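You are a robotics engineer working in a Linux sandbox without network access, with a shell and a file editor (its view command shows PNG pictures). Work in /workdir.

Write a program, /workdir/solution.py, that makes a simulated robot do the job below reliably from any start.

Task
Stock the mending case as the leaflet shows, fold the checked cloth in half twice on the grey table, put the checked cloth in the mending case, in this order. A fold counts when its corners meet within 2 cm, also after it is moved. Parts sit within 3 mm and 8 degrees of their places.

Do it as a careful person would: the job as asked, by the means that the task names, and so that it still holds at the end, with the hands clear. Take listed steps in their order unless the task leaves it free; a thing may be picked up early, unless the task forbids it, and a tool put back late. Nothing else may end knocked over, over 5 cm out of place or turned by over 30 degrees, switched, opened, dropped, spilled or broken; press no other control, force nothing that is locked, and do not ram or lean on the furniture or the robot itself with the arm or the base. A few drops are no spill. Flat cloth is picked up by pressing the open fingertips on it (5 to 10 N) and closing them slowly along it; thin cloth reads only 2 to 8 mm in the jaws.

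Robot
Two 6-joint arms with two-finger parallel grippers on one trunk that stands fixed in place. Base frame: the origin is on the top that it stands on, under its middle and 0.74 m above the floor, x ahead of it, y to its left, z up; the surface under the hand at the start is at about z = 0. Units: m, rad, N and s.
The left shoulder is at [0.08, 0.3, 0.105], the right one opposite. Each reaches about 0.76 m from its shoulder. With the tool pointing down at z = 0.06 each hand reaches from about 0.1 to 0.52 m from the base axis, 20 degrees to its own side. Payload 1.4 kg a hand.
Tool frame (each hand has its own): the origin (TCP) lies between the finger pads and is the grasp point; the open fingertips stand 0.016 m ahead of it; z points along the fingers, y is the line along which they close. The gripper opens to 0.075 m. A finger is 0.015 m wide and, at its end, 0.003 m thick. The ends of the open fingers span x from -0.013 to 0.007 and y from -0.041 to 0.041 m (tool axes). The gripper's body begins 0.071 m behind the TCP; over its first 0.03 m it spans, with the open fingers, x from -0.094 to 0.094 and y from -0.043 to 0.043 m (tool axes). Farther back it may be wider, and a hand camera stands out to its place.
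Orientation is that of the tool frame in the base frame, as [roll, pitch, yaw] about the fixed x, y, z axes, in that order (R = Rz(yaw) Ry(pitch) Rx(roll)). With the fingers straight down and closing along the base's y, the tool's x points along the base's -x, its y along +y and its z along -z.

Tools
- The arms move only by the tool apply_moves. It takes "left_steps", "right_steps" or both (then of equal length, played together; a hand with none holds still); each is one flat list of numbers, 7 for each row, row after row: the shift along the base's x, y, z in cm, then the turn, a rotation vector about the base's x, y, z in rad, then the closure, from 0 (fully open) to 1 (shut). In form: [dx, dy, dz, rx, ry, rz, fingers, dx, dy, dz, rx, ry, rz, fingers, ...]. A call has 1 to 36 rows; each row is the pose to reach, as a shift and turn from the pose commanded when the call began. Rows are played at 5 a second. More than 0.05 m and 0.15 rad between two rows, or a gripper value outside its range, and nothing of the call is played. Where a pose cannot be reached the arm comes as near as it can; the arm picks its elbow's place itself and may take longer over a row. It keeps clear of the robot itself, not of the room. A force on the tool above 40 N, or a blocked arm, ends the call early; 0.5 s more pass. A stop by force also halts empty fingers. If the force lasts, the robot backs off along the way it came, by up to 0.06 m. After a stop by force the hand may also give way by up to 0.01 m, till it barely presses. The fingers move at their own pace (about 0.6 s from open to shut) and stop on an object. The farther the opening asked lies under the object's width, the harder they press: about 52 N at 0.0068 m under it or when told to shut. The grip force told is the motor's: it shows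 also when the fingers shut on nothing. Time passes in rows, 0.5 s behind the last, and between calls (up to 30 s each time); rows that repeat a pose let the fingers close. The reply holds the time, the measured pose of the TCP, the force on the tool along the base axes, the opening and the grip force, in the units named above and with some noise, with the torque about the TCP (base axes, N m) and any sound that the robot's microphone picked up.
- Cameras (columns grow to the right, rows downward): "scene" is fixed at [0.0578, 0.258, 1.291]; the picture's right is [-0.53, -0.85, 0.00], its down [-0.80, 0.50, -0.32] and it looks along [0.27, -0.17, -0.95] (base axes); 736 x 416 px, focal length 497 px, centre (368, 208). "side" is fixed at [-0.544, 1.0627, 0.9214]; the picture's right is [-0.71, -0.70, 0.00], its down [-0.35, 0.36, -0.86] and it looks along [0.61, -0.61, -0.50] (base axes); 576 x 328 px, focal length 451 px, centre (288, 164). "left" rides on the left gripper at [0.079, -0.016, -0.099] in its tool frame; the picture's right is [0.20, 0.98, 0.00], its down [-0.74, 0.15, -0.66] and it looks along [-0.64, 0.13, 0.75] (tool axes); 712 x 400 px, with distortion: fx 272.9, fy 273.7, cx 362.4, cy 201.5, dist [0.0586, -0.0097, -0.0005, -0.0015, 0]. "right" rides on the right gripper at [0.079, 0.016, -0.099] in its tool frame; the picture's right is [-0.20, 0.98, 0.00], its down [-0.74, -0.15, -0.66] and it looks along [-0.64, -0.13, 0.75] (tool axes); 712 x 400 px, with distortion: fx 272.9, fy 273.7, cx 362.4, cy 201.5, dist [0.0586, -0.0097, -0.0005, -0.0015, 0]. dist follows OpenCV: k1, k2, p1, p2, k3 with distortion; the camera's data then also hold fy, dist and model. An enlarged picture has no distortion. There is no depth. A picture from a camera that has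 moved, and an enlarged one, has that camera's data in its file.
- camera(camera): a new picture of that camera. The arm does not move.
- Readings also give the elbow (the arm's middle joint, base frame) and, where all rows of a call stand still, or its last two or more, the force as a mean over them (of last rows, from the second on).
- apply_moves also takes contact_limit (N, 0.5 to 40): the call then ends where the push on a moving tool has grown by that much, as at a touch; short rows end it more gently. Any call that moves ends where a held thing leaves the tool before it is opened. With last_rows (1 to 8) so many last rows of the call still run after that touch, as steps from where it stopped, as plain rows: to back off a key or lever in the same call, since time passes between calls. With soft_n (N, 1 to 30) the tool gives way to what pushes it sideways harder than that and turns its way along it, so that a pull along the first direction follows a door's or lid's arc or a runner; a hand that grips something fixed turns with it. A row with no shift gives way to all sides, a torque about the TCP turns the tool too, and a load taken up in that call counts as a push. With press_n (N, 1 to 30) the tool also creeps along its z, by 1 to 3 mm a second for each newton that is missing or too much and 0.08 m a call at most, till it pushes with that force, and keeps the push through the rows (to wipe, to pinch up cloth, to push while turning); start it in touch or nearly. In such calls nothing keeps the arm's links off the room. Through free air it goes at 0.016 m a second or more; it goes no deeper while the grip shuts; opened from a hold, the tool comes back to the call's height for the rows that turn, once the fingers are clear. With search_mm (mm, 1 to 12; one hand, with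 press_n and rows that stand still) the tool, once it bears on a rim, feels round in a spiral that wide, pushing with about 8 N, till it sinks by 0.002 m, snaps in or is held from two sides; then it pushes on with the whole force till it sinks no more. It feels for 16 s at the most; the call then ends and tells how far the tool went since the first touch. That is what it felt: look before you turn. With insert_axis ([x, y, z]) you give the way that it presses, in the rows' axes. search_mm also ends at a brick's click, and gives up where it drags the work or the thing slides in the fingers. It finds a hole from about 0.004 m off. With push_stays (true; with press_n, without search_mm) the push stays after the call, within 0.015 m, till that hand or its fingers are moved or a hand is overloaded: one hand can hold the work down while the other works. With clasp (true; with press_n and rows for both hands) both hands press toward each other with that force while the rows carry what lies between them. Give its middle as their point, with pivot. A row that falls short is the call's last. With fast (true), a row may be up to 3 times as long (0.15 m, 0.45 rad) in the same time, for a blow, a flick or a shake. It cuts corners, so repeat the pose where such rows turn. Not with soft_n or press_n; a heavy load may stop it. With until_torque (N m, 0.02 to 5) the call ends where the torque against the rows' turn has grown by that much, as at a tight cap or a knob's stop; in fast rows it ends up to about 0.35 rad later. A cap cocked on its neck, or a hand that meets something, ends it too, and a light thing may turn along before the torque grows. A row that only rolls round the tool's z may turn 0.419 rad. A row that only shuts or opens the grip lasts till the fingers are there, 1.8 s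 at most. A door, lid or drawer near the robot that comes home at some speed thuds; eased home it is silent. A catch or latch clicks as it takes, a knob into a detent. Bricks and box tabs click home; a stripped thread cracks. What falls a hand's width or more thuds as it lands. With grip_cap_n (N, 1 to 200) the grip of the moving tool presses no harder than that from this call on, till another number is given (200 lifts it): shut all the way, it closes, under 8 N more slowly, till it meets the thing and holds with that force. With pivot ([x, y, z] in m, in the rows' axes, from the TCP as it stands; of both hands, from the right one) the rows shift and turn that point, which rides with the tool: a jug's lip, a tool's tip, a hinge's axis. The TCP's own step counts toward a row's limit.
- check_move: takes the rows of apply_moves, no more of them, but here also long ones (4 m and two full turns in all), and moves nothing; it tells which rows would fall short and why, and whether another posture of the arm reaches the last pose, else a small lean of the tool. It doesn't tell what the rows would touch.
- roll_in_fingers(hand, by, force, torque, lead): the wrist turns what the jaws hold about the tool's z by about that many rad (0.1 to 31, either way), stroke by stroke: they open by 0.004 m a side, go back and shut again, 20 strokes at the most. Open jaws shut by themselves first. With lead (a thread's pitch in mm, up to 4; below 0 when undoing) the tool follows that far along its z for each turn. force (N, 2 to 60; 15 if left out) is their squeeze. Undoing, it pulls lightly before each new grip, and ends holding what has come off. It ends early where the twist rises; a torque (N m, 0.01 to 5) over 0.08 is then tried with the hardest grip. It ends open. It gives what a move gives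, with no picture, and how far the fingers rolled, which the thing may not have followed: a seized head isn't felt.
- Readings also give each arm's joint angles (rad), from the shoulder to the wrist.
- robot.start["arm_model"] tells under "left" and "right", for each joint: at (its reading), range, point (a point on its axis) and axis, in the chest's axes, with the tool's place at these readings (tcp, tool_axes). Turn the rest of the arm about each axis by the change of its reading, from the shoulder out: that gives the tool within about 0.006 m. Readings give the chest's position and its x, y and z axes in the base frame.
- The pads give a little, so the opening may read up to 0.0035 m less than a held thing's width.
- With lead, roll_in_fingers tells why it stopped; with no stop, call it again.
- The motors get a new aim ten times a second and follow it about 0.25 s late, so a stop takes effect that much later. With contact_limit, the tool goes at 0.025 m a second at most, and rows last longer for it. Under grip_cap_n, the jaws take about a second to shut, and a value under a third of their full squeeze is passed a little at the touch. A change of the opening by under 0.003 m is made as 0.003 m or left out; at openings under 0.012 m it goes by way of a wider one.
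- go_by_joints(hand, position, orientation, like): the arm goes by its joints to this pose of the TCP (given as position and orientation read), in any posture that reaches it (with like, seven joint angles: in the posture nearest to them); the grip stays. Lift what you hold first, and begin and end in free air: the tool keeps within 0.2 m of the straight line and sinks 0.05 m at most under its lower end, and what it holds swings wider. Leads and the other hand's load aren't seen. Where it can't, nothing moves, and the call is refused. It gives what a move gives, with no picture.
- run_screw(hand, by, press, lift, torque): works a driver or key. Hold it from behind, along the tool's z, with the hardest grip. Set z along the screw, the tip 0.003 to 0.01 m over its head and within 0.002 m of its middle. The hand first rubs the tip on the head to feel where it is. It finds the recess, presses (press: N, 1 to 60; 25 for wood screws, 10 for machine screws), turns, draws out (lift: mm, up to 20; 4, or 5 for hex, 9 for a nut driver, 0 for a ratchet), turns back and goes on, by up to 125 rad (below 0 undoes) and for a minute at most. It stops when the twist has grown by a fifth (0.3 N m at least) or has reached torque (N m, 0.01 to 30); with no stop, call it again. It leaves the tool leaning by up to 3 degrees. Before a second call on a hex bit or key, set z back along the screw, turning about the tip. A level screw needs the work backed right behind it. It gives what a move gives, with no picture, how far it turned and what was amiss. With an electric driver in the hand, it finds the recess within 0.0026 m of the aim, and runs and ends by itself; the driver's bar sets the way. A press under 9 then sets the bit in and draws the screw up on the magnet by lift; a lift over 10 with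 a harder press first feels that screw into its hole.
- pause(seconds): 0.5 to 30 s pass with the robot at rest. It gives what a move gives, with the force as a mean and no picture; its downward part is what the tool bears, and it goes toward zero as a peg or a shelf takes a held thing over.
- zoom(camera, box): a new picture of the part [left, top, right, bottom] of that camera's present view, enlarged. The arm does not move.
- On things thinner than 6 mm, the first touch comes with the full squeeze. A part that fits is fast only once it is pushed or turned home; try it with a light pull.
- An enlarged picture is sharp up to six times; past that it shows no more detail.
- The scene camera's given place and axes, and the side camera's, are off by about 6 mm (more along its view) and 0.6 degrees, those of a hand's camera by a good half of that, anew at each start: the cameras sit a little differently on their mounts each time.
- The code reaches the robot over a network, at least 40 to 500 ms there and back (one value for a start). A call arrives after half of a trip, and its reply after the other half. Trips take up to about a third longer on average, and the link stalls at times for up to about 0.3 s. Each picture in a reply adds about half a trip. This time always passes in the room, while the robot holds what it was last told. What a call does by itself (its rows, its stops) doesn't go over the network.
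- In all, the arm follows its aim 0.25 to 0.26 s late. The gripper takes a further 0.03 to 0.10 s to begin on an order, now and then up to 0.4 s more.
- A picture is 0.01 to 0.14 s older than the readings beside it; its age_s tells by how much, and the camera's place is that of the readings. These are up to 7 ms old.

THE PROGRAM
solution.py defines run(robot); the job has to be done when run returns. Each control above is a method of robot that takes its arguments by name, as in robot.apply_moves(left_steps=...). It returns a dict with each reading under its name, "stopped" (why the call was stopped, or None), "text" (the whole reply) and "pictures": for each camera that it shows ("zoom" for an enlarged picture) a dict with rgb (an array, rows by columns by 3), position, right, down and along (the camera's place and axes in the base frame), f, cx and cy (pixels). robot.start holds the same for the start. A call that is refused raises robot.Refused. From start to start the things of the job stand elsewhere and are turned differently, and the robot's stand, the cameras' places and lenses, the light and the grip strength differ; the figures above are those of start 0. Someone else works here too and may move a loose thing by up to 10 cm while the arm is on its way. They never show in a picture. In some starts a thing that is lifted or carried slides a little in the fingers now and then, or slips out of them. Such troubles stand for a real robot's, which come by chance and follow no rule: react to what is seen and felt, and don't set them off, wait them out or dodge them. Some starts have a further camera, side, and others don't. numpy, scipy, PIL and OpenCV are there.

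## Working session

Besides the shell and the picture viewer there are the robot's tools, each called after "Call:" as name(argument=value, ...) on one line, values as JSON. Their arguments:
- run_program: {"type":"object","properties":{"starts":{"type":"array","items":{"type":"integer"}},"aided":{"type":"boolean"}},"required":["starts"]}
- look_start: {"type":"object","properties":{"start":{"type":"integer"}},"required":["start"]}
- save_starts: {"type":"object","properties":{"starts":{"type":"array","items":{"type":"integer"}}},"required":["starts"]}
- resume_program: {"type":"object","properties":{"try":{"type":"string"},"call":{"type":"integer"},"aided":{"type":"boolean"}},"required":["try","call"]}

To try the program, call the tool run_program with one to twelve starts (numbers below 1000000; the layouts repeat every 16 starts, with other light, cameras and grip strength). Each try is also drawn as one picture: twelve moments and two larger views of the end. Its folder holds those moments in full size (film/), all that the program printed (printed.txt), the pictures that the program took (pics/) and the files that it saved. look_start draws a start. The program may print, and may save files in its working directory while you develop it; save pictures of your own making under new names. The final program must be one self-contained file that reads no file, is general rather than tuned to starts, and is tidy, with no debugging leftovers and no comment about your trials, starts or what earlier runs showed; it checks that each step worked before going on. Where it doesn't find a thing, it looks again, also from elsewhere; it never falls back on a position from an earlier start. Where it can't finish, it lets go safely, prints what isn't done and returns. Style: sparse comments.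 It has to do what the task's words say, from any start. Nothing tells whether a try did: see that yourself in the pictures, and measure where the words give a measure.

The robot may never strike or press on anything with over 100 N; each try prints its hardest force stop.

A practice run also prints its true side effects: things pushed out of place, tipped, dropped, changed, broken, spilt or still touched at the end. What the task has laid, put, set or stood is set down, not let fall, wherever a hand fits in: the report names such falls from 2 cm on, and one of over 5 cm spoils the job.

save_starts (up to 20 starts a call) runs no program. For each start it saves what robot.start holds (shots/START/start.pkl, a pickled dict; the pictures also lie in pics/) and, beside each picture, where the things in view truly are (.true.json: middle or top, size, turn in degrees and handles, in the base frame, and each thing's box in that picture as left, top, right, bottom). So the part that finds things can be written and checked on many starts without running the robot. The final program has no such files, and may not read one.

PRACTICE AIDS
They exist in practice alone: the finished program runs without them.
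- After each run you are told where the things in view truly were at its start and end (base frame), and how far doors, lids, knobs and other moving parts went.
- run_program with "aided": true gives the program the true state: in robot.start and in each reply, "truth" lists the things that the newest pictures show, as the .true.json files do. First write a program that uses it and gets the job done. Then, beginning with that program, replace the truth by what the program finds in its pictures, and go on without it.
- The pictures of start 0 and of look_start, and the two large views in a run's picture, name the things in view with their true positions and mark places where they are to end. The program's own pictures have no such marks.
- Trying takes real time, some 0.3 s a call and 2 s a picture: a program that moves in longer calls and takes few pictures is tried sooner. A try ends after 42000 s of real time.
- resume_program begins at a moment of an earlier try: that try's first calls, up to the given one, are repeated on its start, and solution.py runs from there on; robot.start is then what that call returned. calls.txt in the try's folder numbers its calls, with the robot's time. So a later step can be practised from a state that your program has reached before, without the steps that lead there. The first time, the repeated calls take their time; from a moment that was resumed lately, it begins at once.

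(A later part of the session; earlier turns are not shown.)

View /workdir/v/a.png

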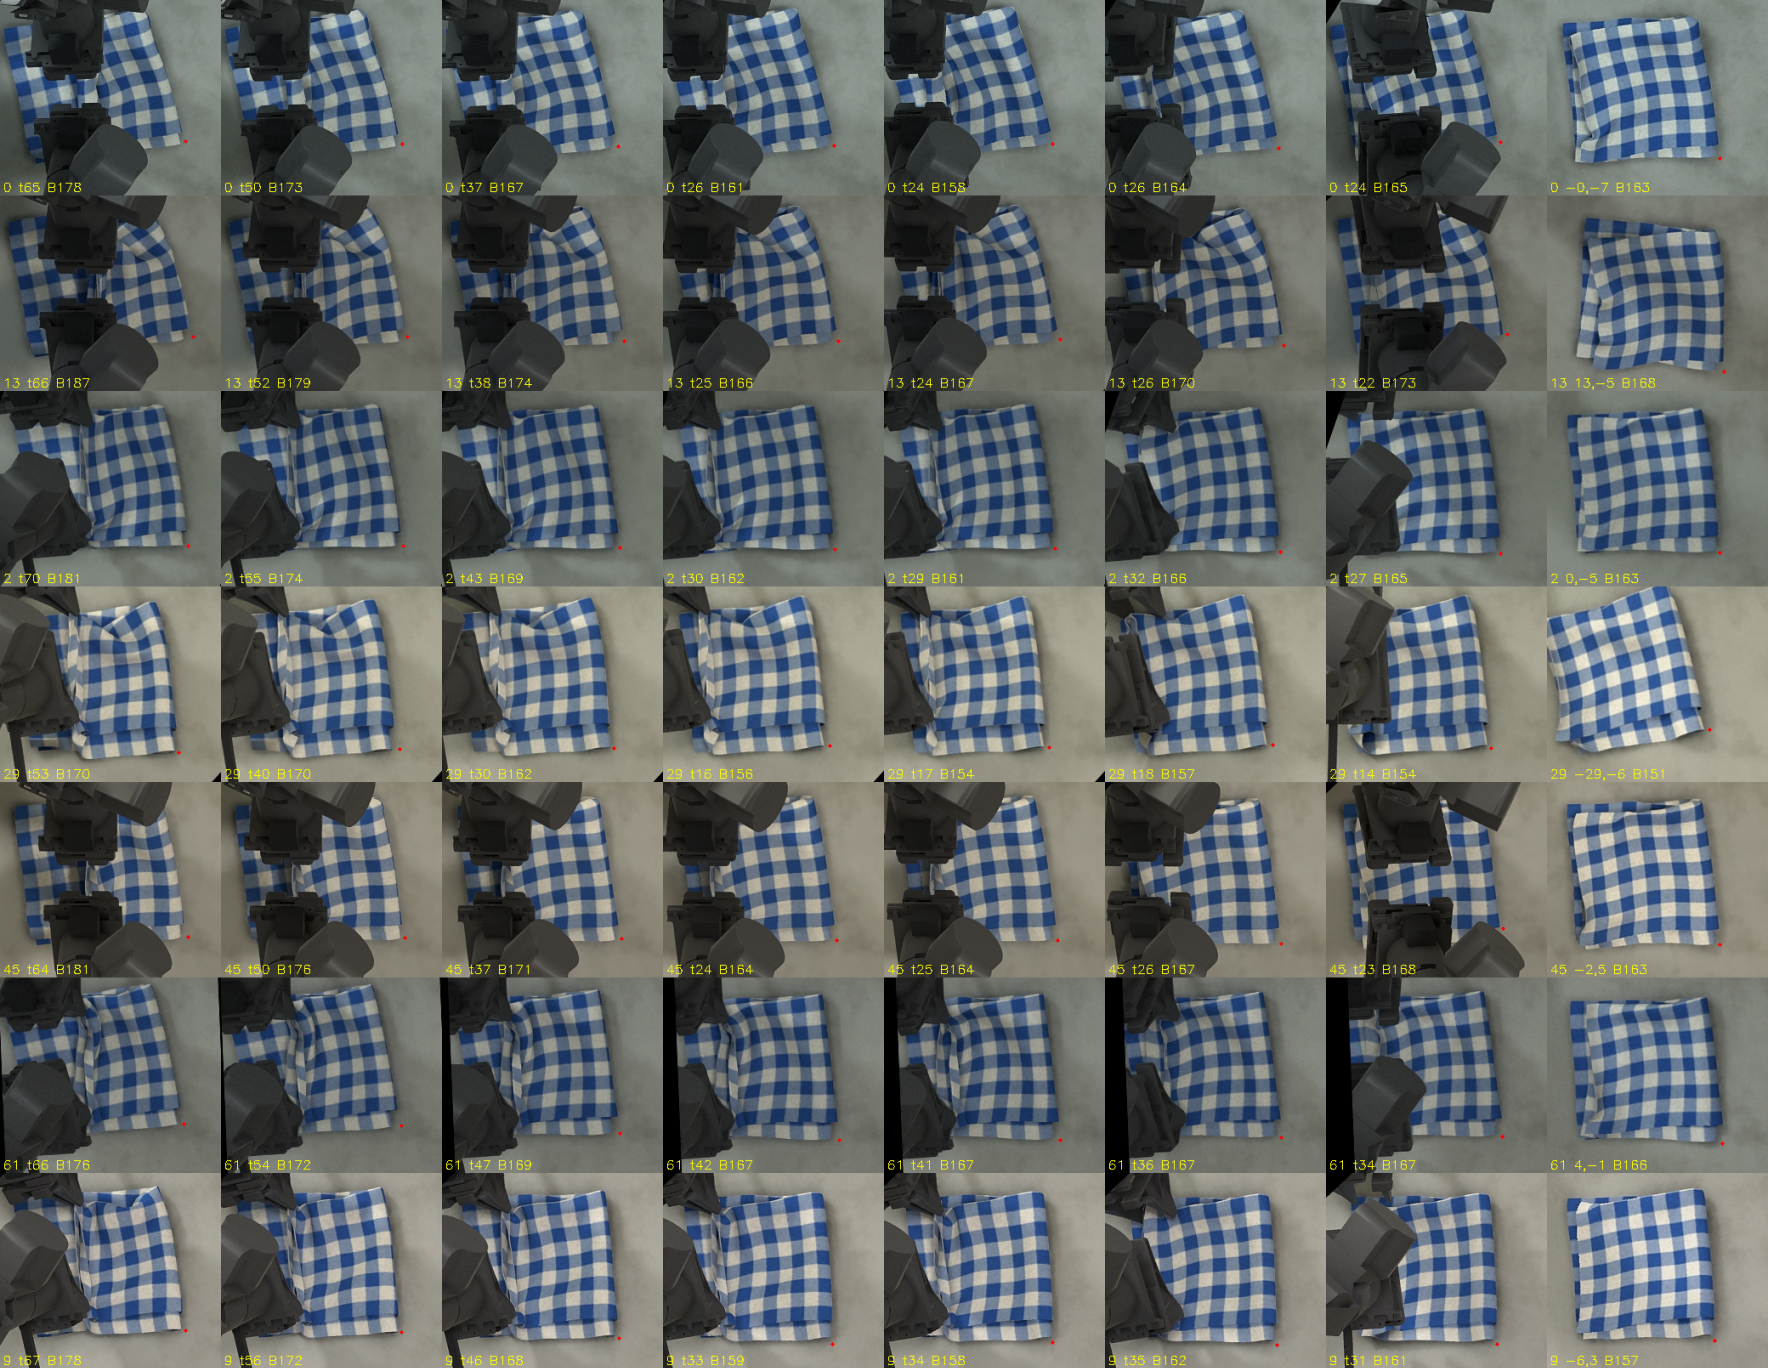

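```bash
cd /workdir && cat > t65.py <<'E'
from devlib import *
import re,os
ims=[]
for d in sorted(os.listdir('runs')):
    if not re.match(sys.argv[1],d): continue
    V=runviews(d); I=[i for i,m in enumerate(V) if 'dev_step' in m['who'] and m['camera']=='scene']
    if not I: continue
    tcase=truecase(int(d.split('start')[1]))
    cor=lambda m:apply(m['case']@inverse(tcase),[c for c in m['truth'] if 'own_corners' in c][0]['own_corners'])
    out=[]
    for i in I[:4]:
        m=V[i]; C=cor(m); c=flat(C[1:3].mean(0)); v,l,r=map(load,V[i:i+3])
        R=find_corner([r,v],c,X,Y); L=find_corner([l,v],c+.166*Y,X,-Y)
        s=find_corner([v],c+[.16,0,.005],-X,Y); t=find_corner([v],c+[.15,.166,.008],-X,-Y)
        f=lambda p:'-' if p is None else '%.0f,%.0f'%tuple((p-c)[:2]*1000)
        out.append(f'R{f(R)} L{f(L)} s{f(s)} t{f(t)}')
        if i in(I[0],I[2]):
          for w in (v,l,r):
            P=c+grid(np.linspace(-.05,.21,260),np.linspace(.20,-.04,240),[.002]); uv=w.project(P).reshape(260,-1,2).transpose(1,0,2).astype(np.float32)
            im=cv2.remap(bgr(w),uv[...,0],uv[...,1],cv2.INTER_LINEAR); px=lambda p:np.array([p[0]-c[0]+.05,.20-p[1]+c[1]])*1000
            for p in (R,L,s,t):
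                if p is not None: dots(im,px(p),(0,0,255),3)
            for p in C[1:3]: dots(im,px(p),(0,255,0),2)
            ims.append(im)
    print(d[9:],*out,'c',f(C[1]),f(C[2]),sep=' | ')
n=6; cv2.imwrite('v/a.png',cv2.resize(np.vstack([np.hstack(ims[i:i+n]) for i in range(0,len(ims),n)]),None,fx=.85,fy=.85,interpolation=cv2.INTER_AREA))
E
python3 t65.py 141
```

```text
0 | R-3,-10 L-45,152 s178,24 t133,179 | R-5,-8 L- s173,21 t130,183 | R-2,-10 L- s167,18 t124,185 | R-2,-9 L- s161,19 t117,186 | c | 3,-4 | -3,4
13 | R-1,-6 L-45,153 s187,24 t145,163 | R0,-6 L-46,154 s179,24 t138,179 | R-1,-3 L-44,154 s174,19 t131,181 | R1,-5 L-42,156 s166,19 t121,186 | c | 2,-1 | -2,1
2 | R1,-0 L-39,155 s181,8 t154,178 | R1,-0 L-38,157 s174,8 t150,175 | R3,1 L-35,157 s169,6 t148,174 | R2,1 L-32,159 s162,4 t141,175 | c | 3,-2 | -3,2
29 | R-6,-1 L-29,154 s170,-5 t147,174 | R-5,-2 L-25,157 s170,-1 t143,176 | R-3,-3 L-26,156 s162,0 t139,178 | R-5,-3 L-21,158 s156,3 t129,181 | c | 4,3 | -4,-3
45 | R-4,-8 L-32,160 s181,8 t- | R-3,-8 L-31,160 s176,7 t149,172 | R-3,-7 L-32,157 s171,6 t147,172 | R-4,-6 L-30,160 s164,4 t135,179 | c | 4,-3 | -4,3
61 | R-1,-6 L- s176,18 t146,183 | R1,-6 L-48,157 s172,16 t139,186 | R0,-6 L-36,155 s169,7 t148,178 | R-1,-5 L-29,150 s167,-1 t150,172 | c | 2,-2 | -2,2
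9 | R-3,-6 L-36,156 s178,5 t150,178 | R-3,-5 L-32,156 s172,3 t154,173 | R-3,-4 L-26,153 s168,-4 t155,169 | R-4,-5 L-21,158 s159,-11 t150,169 | c | 4,-2 | -4,2
```

View /workdir/v/a.png

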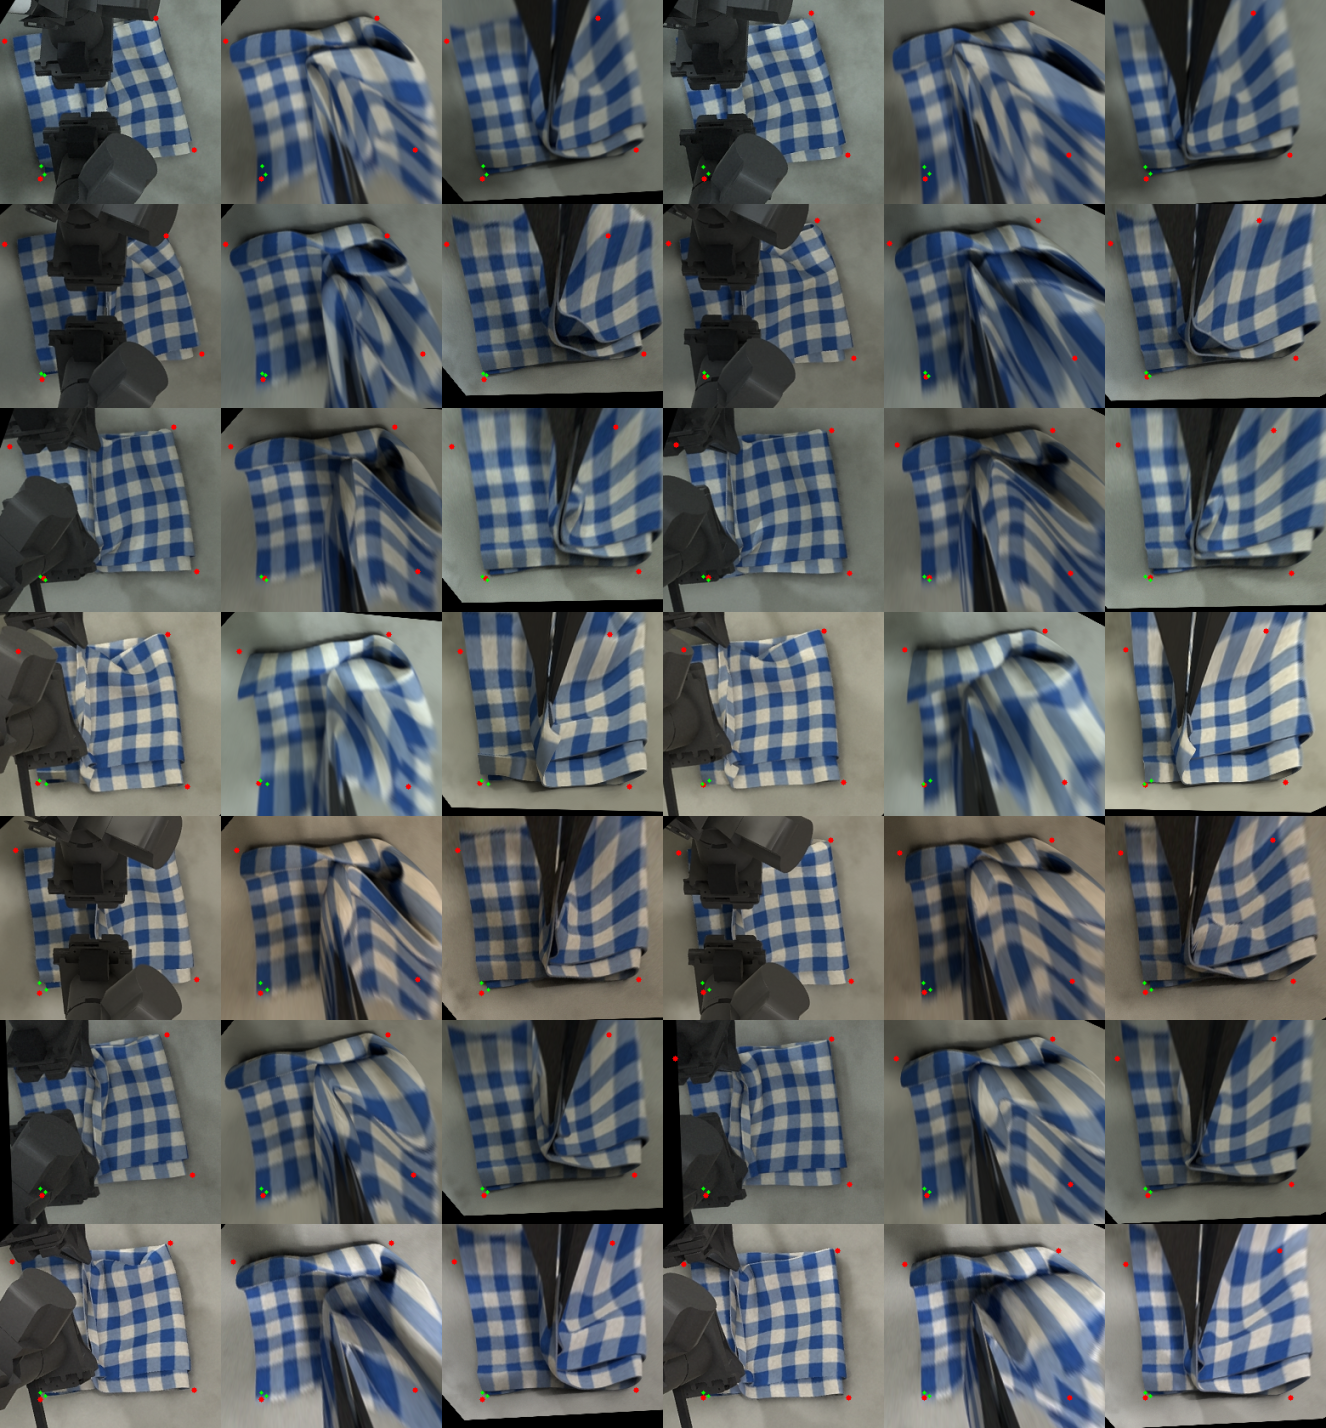

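```bash
cd /workdir
./lg 141_start6 'slide|cloth|TIGHT' | cut -c1-220 | head -20; ls runs/141_start6; cat mock.py | head -60; cat src/3_room.py | sed -n 1,200p | grep -n "def \|^[A-Z]"
```

```text
13 16s cloth sheet [393. 237.] 0.01 [348. 339.] 0.92 | 222,401,2 237,67,1 569,76,1 554,409,1 | max 0 0.002 1.0
23 36s slide [0.3 0.168 0. ] -0.01 left right [0.36 0.36 0.27 0.29] [0.36 0.12 0.27 0.05] expect sheet [309. 174.] 0.00 [348. 339.] 0.92
32 51s cloth sheet [306. 171.] -0.00 [343. 342.] 0.93 | 139,338,2 148,4,1 480,9,1 469,342,1 | max 0 0.003 1.0
46 74s TIGHT r ['fold', 'make', 'take_up', 'pinch'] -2 [0.5 -0.03 0.03] own 211 range 0.52
50 76s TIGHT r ['make', 'take_up', 'pinch', 'squeeze'] -4 [0.51 -0.03 0.02] own 209 range 0.45
54 80s TIGHT r ['make', 'take_up', 'pinch', 'carry'] 0 [0.49 -0.02 0.02] own 200 range 0.39
106 148s cloth sheet [362. 199.] -0.08 [168. 358.] 0.90 | 03:-3,-15 z1,3 12:-13,-6 z1,3 | max 15 0.015 0.52
116 168s slide [0.285 0.133 0. ] -1.4899 left [0.32 0.06 0.13 0.09] expect sheet [262. 165.] -0.78 [168. 358.] 0.90
126 183s cloth sheet [264. 164.] -0.80 [170. 351.] 0.91 | 03:-12,-9 z1,3 12:-13,4 z1,3 | max 15 0.015 0.53
164 232s slide [0.285 0.133 0. ] -0.7662 left right [0.35 0.25 0.4 0.18] [0.18 0.08 0.17 0.09] expect sheet [283. 137.] -1.14 [170. 351.] 0.91
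178 251s cloth sheet [282. 134.] -1.16 [170. 351.] 0.91 | 03:-14,-4 z1,3 12:-11,8 z1,3 | max 14 0.015 0.53
221 304s TROUBLE there is no room to slide the cloth [('persist', 2288), ('fold_twice', 2200), ('fold', 2187), ('arrange', 2179), ('slide', 2165)]
234 321s cloth sheet [282. 136.] -1.16 [170. 350.] 0.91 | 03:-14,-4 z1,3 12:-11,8 z1,3 | max 14 0.015 0.53
277 374s TROUBLE there is no room to slide the cloth [('persist', 2288), ('fold_twice', 2200), ('fold', 2187), ('arrange', 2179), ('slide', 2165)]
290 391s cloth sheet [283. 136.] -1.16 [169. 348.] 0.92 | 03:-14,-4 z1,3 12:-11,8 z1,3 | max 14 0.015 0.53
334 446s TROUBLE there is no room to slide the cloth [('persist', 2288), ('fold_twice', 2200), ('fold', 2187), ('arrange', 2179), ('slide', 2165)]
350 466s cloth sheet [282. 135.] -1.16 [170. 350.] 0.91 | 03:-14,-4 z1,3 12:-11,8 z1,3 | max 14 0.015 0.53
392 517s TROUBLE there is no room to slide the cloth [('persist', 2288), ('fold_twice', 2200), ('fold', 2187), ('arrange', 2179), ('slide', 2165)]
394 518s CRASH Trouble('there is no room to slide the cloth') [('run', 2440), ('persist', 2293), ('persist', 2288), ('fold_twice', 2200), ('fold', 2187), ('arrange', 2179), ('slide', 2165)]
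calls.txt
film
film.png
log.txt
pics
printed.txt
solution.py
state_fold1.pkl
state_ready1.pkl
views.pkl
"""mock.py starts...: dry-run the built solution.py's cloth main with ideal kinematics and vision"""
import sys,pickle,os,types,numpy as np
src=open('/workdir/solution.py').read()
for n in map(int,sys.argv[1:]):
    M=types.ModuleType('sol'); sys.modules['sol']=M; G=M.__dict__; exec(compile(src,'solution.py','exec'),G)
    start=pickle.load(open(f'/workdir/shots/{n}/start.pkl','rb')); os.makedirs('/tmp/mock',exist_ok=True); os.chdir('/tmp/mock')
    R=G['Rotation']; pose=G['pose']
    class Robot:
        class Refused(Exception): pass
        def __init__(s):
            s.start=start; s.r={k:v for k,v in start.items() if k!='pictures'}; s.r['text']=''; s.r['stopped']=None
        def apply_moves(s,**k):
            for h in ('left','right'):
                if h+'_steps' in k:
                    rows=np.array(k[h+'_steps']).reshape(-1,7); d=np.diff(np.vstack([np.zeros(7),rows]),axis=0)
                    assert len(rows)<=36 and np.isfinite(rows).all()
                    if np.linalg.norm(d[:,:3],axis=1).max()>5 or np.linalg.norm(d[:,3:6],axis=1).max()>.15: raise s.Refused('row too long')
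                    l=rows[-1]; s.r[h+'_position']=np.array(s.r[h+'_position'])+l[:3]/100
                    s.r[h+'_orientation']=(R.from_rotvec(l[3:6])*R.from_euler('xyz',s.r[h+'_orientation'])).as_euler('xyz'); s.r[h+'_finger_gap']=max(.075*(1-l[6]),.003)
            s.r['clock']+=len(rows)/5+.8; return dict(s.r)
        def check_move(s,**k): return dict(text='')
        def pause(s,**k): return dict(s.r)
        def camera(s,**k): return dict(s.r)
        def go_by_joints(s,**k): return dict(s.r)
    G['Arm'].look=lambda s,p=None:None; G['Rig'].look=lambda s,p=None:None
    G['find_corner']=lambda v,g,*a,**k:g; G['dev_now']=lambda *a:None; G['save_state']=lambda *a:None; G['true_corners']=lambda r:None
    def fs(views,room,d):
        f=sys._getframe(1).f_locals['self']
        return f.sheet or G['Sheet'](pose(G['apply'](room.case,[.1,.36,0]),G['rot'](.2*G['Z'])),[.34,.34],.93)
    G['find_sheet']=fs; G['cloth_evidence']=lambda v,p:np.ones(len(p))
    for f in ('left_behind',): G[f]=lambda *a:False
    G['run'](Robot()); print('==',n); os.system("grep -v '^[0-9]* [0-9]*s    ' log.txt | grep -E 'TIGHT|CRASH|slide|END|TROUBLE' | cut -c1-210")
5:def box_distance(points, low, high):
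10:def rod_distance(points, foot, axis, radius, length):
18:def body_distance(points):
26:def self_clearance(side, joints, balls):
38:def case_distance(points):
52:TABLE_HALF = np.array([.4, .6, 0])
53:LEAFLET = np.array([[0, .21, 0], [0, -.21, 0], [.098, -.21, .285], [.098, .21, .285]])
56:def best_fitting(merit, *stages):
66:def find_table(view):
69:    def merit(frames):
76:def find_leaflet(view):
83:    def merit(frames):
95:    def __init__(self):
99:    def on_table(self, points, margin=0.):
102:    def grounded(self, points):
108:    def far_distance(self, points):
119:    def distance(self, points, without=None):
128:    def in_sight(self, part, eyes):
133:    def free_spots(self, step):
```

```bash
cd /workdir && grep -n "check" runs/141_start6/log.txt | cut -c1-260 | sed -n 1,14p; grep -c "check" runs/14[01]*/log.txt runs/136*/log.txt
```

```text
149:133 195s     check right hand would fall short: row 18 (row 18: the arm would meet the other arm; short by 0.043 m and 0.0 rad; another posture of the arm reaches the last pose)
154:140 205s     check right hand would fall short: row 16 (row 16: the arm would meet the other arm; short by 0.026 m and 0.0 rad; another posture of the arm reaches the last pose)
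159:147 211s     check right hand would fall short: row 16 (row 16: the arm would meet the other arm; short by 0.016 m and 0.0 rad; another posture of the arm reaches the last pose)
164:154 219s     check right hand would fall short: row 16 (row 16: the arm would meet the other arm; short by 0.034 m and 0.0 rad; another posture of the arm reaches the last pose)
190:185 264s     check right hand would fall short: row 11 (row 11: the arm would meet the other arm; short by 0.044 m and 0.0 rad; another posture of the arm reaches the last pose)
195:192 271s     check right hand would fall short: row 10 (row 10: the arm would meet the other arm; short by 0.009 m and 0.0 rad; another posture of the arm reaches the last pose)
200:199 277s     check right hand would fall short: row 11 (row 11: the arm would meet the other arm; short by 0.055 m and 0.0 rad; another posture of the arm reaches the last pose)
205:206 287s     check right hand would fall short: row 9 (row 9: the arm would meet the other arm; short by 0.03 m and 0.0 rad; no clear posture reaches the last pose from here; it does with the tool turned by [0.122, 0.22
207:208 289s     check left hand would fall short: row 5 (row 5: the arm would meet the other arm; short by 0.009 m and 0.105 rad; another posture of the arm reaches the last pose)
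211:214 298s     check right hand would fall short: row 10 (row 10: the arm would meet the other arm; short by 0.022 m and 0.0 rad; another posture of the arm reaches the last pose)
216:221 304s     check right hand would fall short: row 10 (row 10: the arm would meet the other arm; short by 0.027 m and 0.0 rad; another posture of the arm reaches the last pose)
230:241 332s     check right hand would fall short: row 11 (row 11: the arm would meet the other arm; short by 0.044 m and 0.0 rad; another posture of the arm reaches the last pose)
235:248 338s     check right hand would fall short: row 10 (row 10: the arm would meet the other arm; short by 0.009 m and 0.0 rad; another posture of the arm reaches the last pose)
240:255 345s     check right hand would fall short: row 11 (row 11: the arm would meet the other arm; short by 0.054 m and 0.0 rad; another posture of the arm reaches the last pose)
runs/140_start17/log.txt:0
runs/141_start0/log.txt:1
runs/141_start13/log.txt:0
runs/141_start2/log.txt:0
runs/141_start29/log.txt:0
runs/141_start45/log.txt:0
runs/141_start6/log.txt:29
runs/141_start61/log.txt:0
runs/141_start9/log.txt:0
runs/136_start16/log.txt:65
runs/136_start17/log.txt:50
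runs/136_start18/log.txt:47
runs/136_start19/log.txt:46
runs/136_start20/log.txt:45
runs/136_start21/log.txt:68
runs/136_start22/log.txt:52
runs/136_start23/log.txt:48
runs/136_start24/log.txt:69
runs/136_start25/log.txt:47
runs/136_start26/log.txt:54
runs/136_start27/log.txt:53
```

```bash
cd /workdir && cp src/7_cloth.py old/7_cloth_v7.py && cat > e.py <<'E'
from ed import *
f='7_cloth.py'
sub(f,"def plan_slides(self, goal, turn):","def plan_slides(self, goal, turn):")
sub(f,'''        area = self.sheet.points(-.008) + .012 * Z
        for spots, drift, part in self.slides(goal, turn):
''','''        area, offered = self.sheet.points(-.008) + .012 * Z, []
        for spots, drift, part in self.slides(goal, turn):
            if offered.count(set(spots)) == (2 if self.sheet.folds() else 5):
                continue
''')
sub(f,'''                yield motions, dict(zip(spots, ways))''','''                offered.append(set(spots))
                yield motions, dict(zip(spots, ways))''')
sub(f,"in islice(self.plan_slides(goal, turn), 6):","in self.plan_slides(goal, turn):")
between(f,"        self.go(T['mid'])\n","        self.stroke_open()\n",'''        self.go((-.14, .11, .4), (-.085, .05, self.TILT))
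        dev_now(self.rig, 'low'); dev_look(self.arms)  #D
        self.track_corner(.05)
        onward = self.roll_to_middle()
        self.settle(onward, .01, self.TILT)
        self.corners = {arm: corner + onward * self.onward for arm, corner in self.corners.items()}
        dev_now(self.rig, 'down'); dev_step(self)  #D
''')
E
python3 e.py; cat ed.py; grep -n "islice" src/*.py; sed -n '/^class SecondFold/,/^TOW_PATH/p' src/7_cloth.py
```

```text
def sub(f,a,b,n=1):
    p='/workdir/src/'+f; s=open(p).read(); assert s.count(a)>=1,(f,a[:60]); assert n==0 or s.count(a)==n,(f,a[:60],s.count(a)); open(p,'w').write(s.replace(a,b))
def between(f,a,b,new):
    """replace from a up to (not including) b; b=None: to the end"""
    p='/workdir/src/'+f; s=open(p).read(); assert s.count(a)==1,(f,a,s.count(a)); i=s.index(a); j=len(s) if b is None else s.index(b,i+1); open(p,'w').write(s[:i]+new+s[j:])
src/1_geometry.py:4:from itertools import islice, product
class SecondFold(Fold):
    """The far end is turned over onto the near one. The right hand has the corners, the left one the first fold."""
    LAYERS, INSETS, SPLAYS, STRETCH = 2, (.028, .028), (.6, .55), .005

    def see_corners(self, arms, toward, reach=.03):
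        """The raised first fold looks nearer than it is, so its corner is put at the known width."""
        super().see_corners(arms, toward, reach)
        left, right = self.arms
        if left in arms:
            width = (self.corners[left] - self.corners[right]) @ self.inward(right)
            dev('NOTE width', width * 1000)  #D
            self.corners[left] = self.corners[left] + (CLOTH / 2 - width) * self.inward(right)

    def make(self, beside):
        self.insets[self.rig.right] = T['inset']  #D
        self.take_up()
        self.go((.05, .08))
        self.square_up(beside + [.28, .16, 0])
        self.splays = dict(zip(self.arms, (.68, .44)))
        dev_now(self.rig, 'lift'); dev_look(self.arms)  #D
        self.go((-.14, .17, .3), (-.18, .17, .5))
        dev_now(self.rig, 'top'); dev_look(self.arms)  #D
        self.go((-.14, .11, .4), (-.085, .05, self.TILT))
        dev_now(self.rig, 'low'); dev_look(self.arms)  #D
        self.track_corner(.05)
        onward = self.roll_to_middle()
        self.settle(onward, .01, self.TILT)
        self.corners = {arm: corner + onward * self.onward for arm, corner in self.corners.items()}
        dev_now(self.rig, 'down'); dev_step(self)  #D
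        self.stroke_open()
        self.leave()
        return Sheet(pose(np.mean([*self.corners.values()], 0) + (CLOTH / 4 - .02) * X), [CLOTH / 2, CLOTH / 2])

    def stroke_open(self):
        """Let go of the pinched ridge, which now lies folded back, and stroke it flat."""
        gaps = np.array([.008, .016, .026, .036, .036])
        self.rig.play({arm: ([self.tool(arm, 0, .01, T['tilt2'], gap) for gap in gaps], gaps) for arm in self.arms})
        dev_now(self.rig, 'wide'); dev_step(self)  #D
        self.go((0, .032, .1, .036), (0, .05, 0, .036), step=.006)
        dev_now(self.rig, 'open'); dev_step(self)  #D
        for inset in (.026, .012):
            self.insets[self.rig.right] = inset
            self.stroke(-.016, 1, .06)


TOW_PATH = [(.11, -.015, 0), (0, 0, 0), (-.055, .018, 0), (-.102, -.008, 0), (-.106, -.055, 0), (-.086, -.095, 0)]
```

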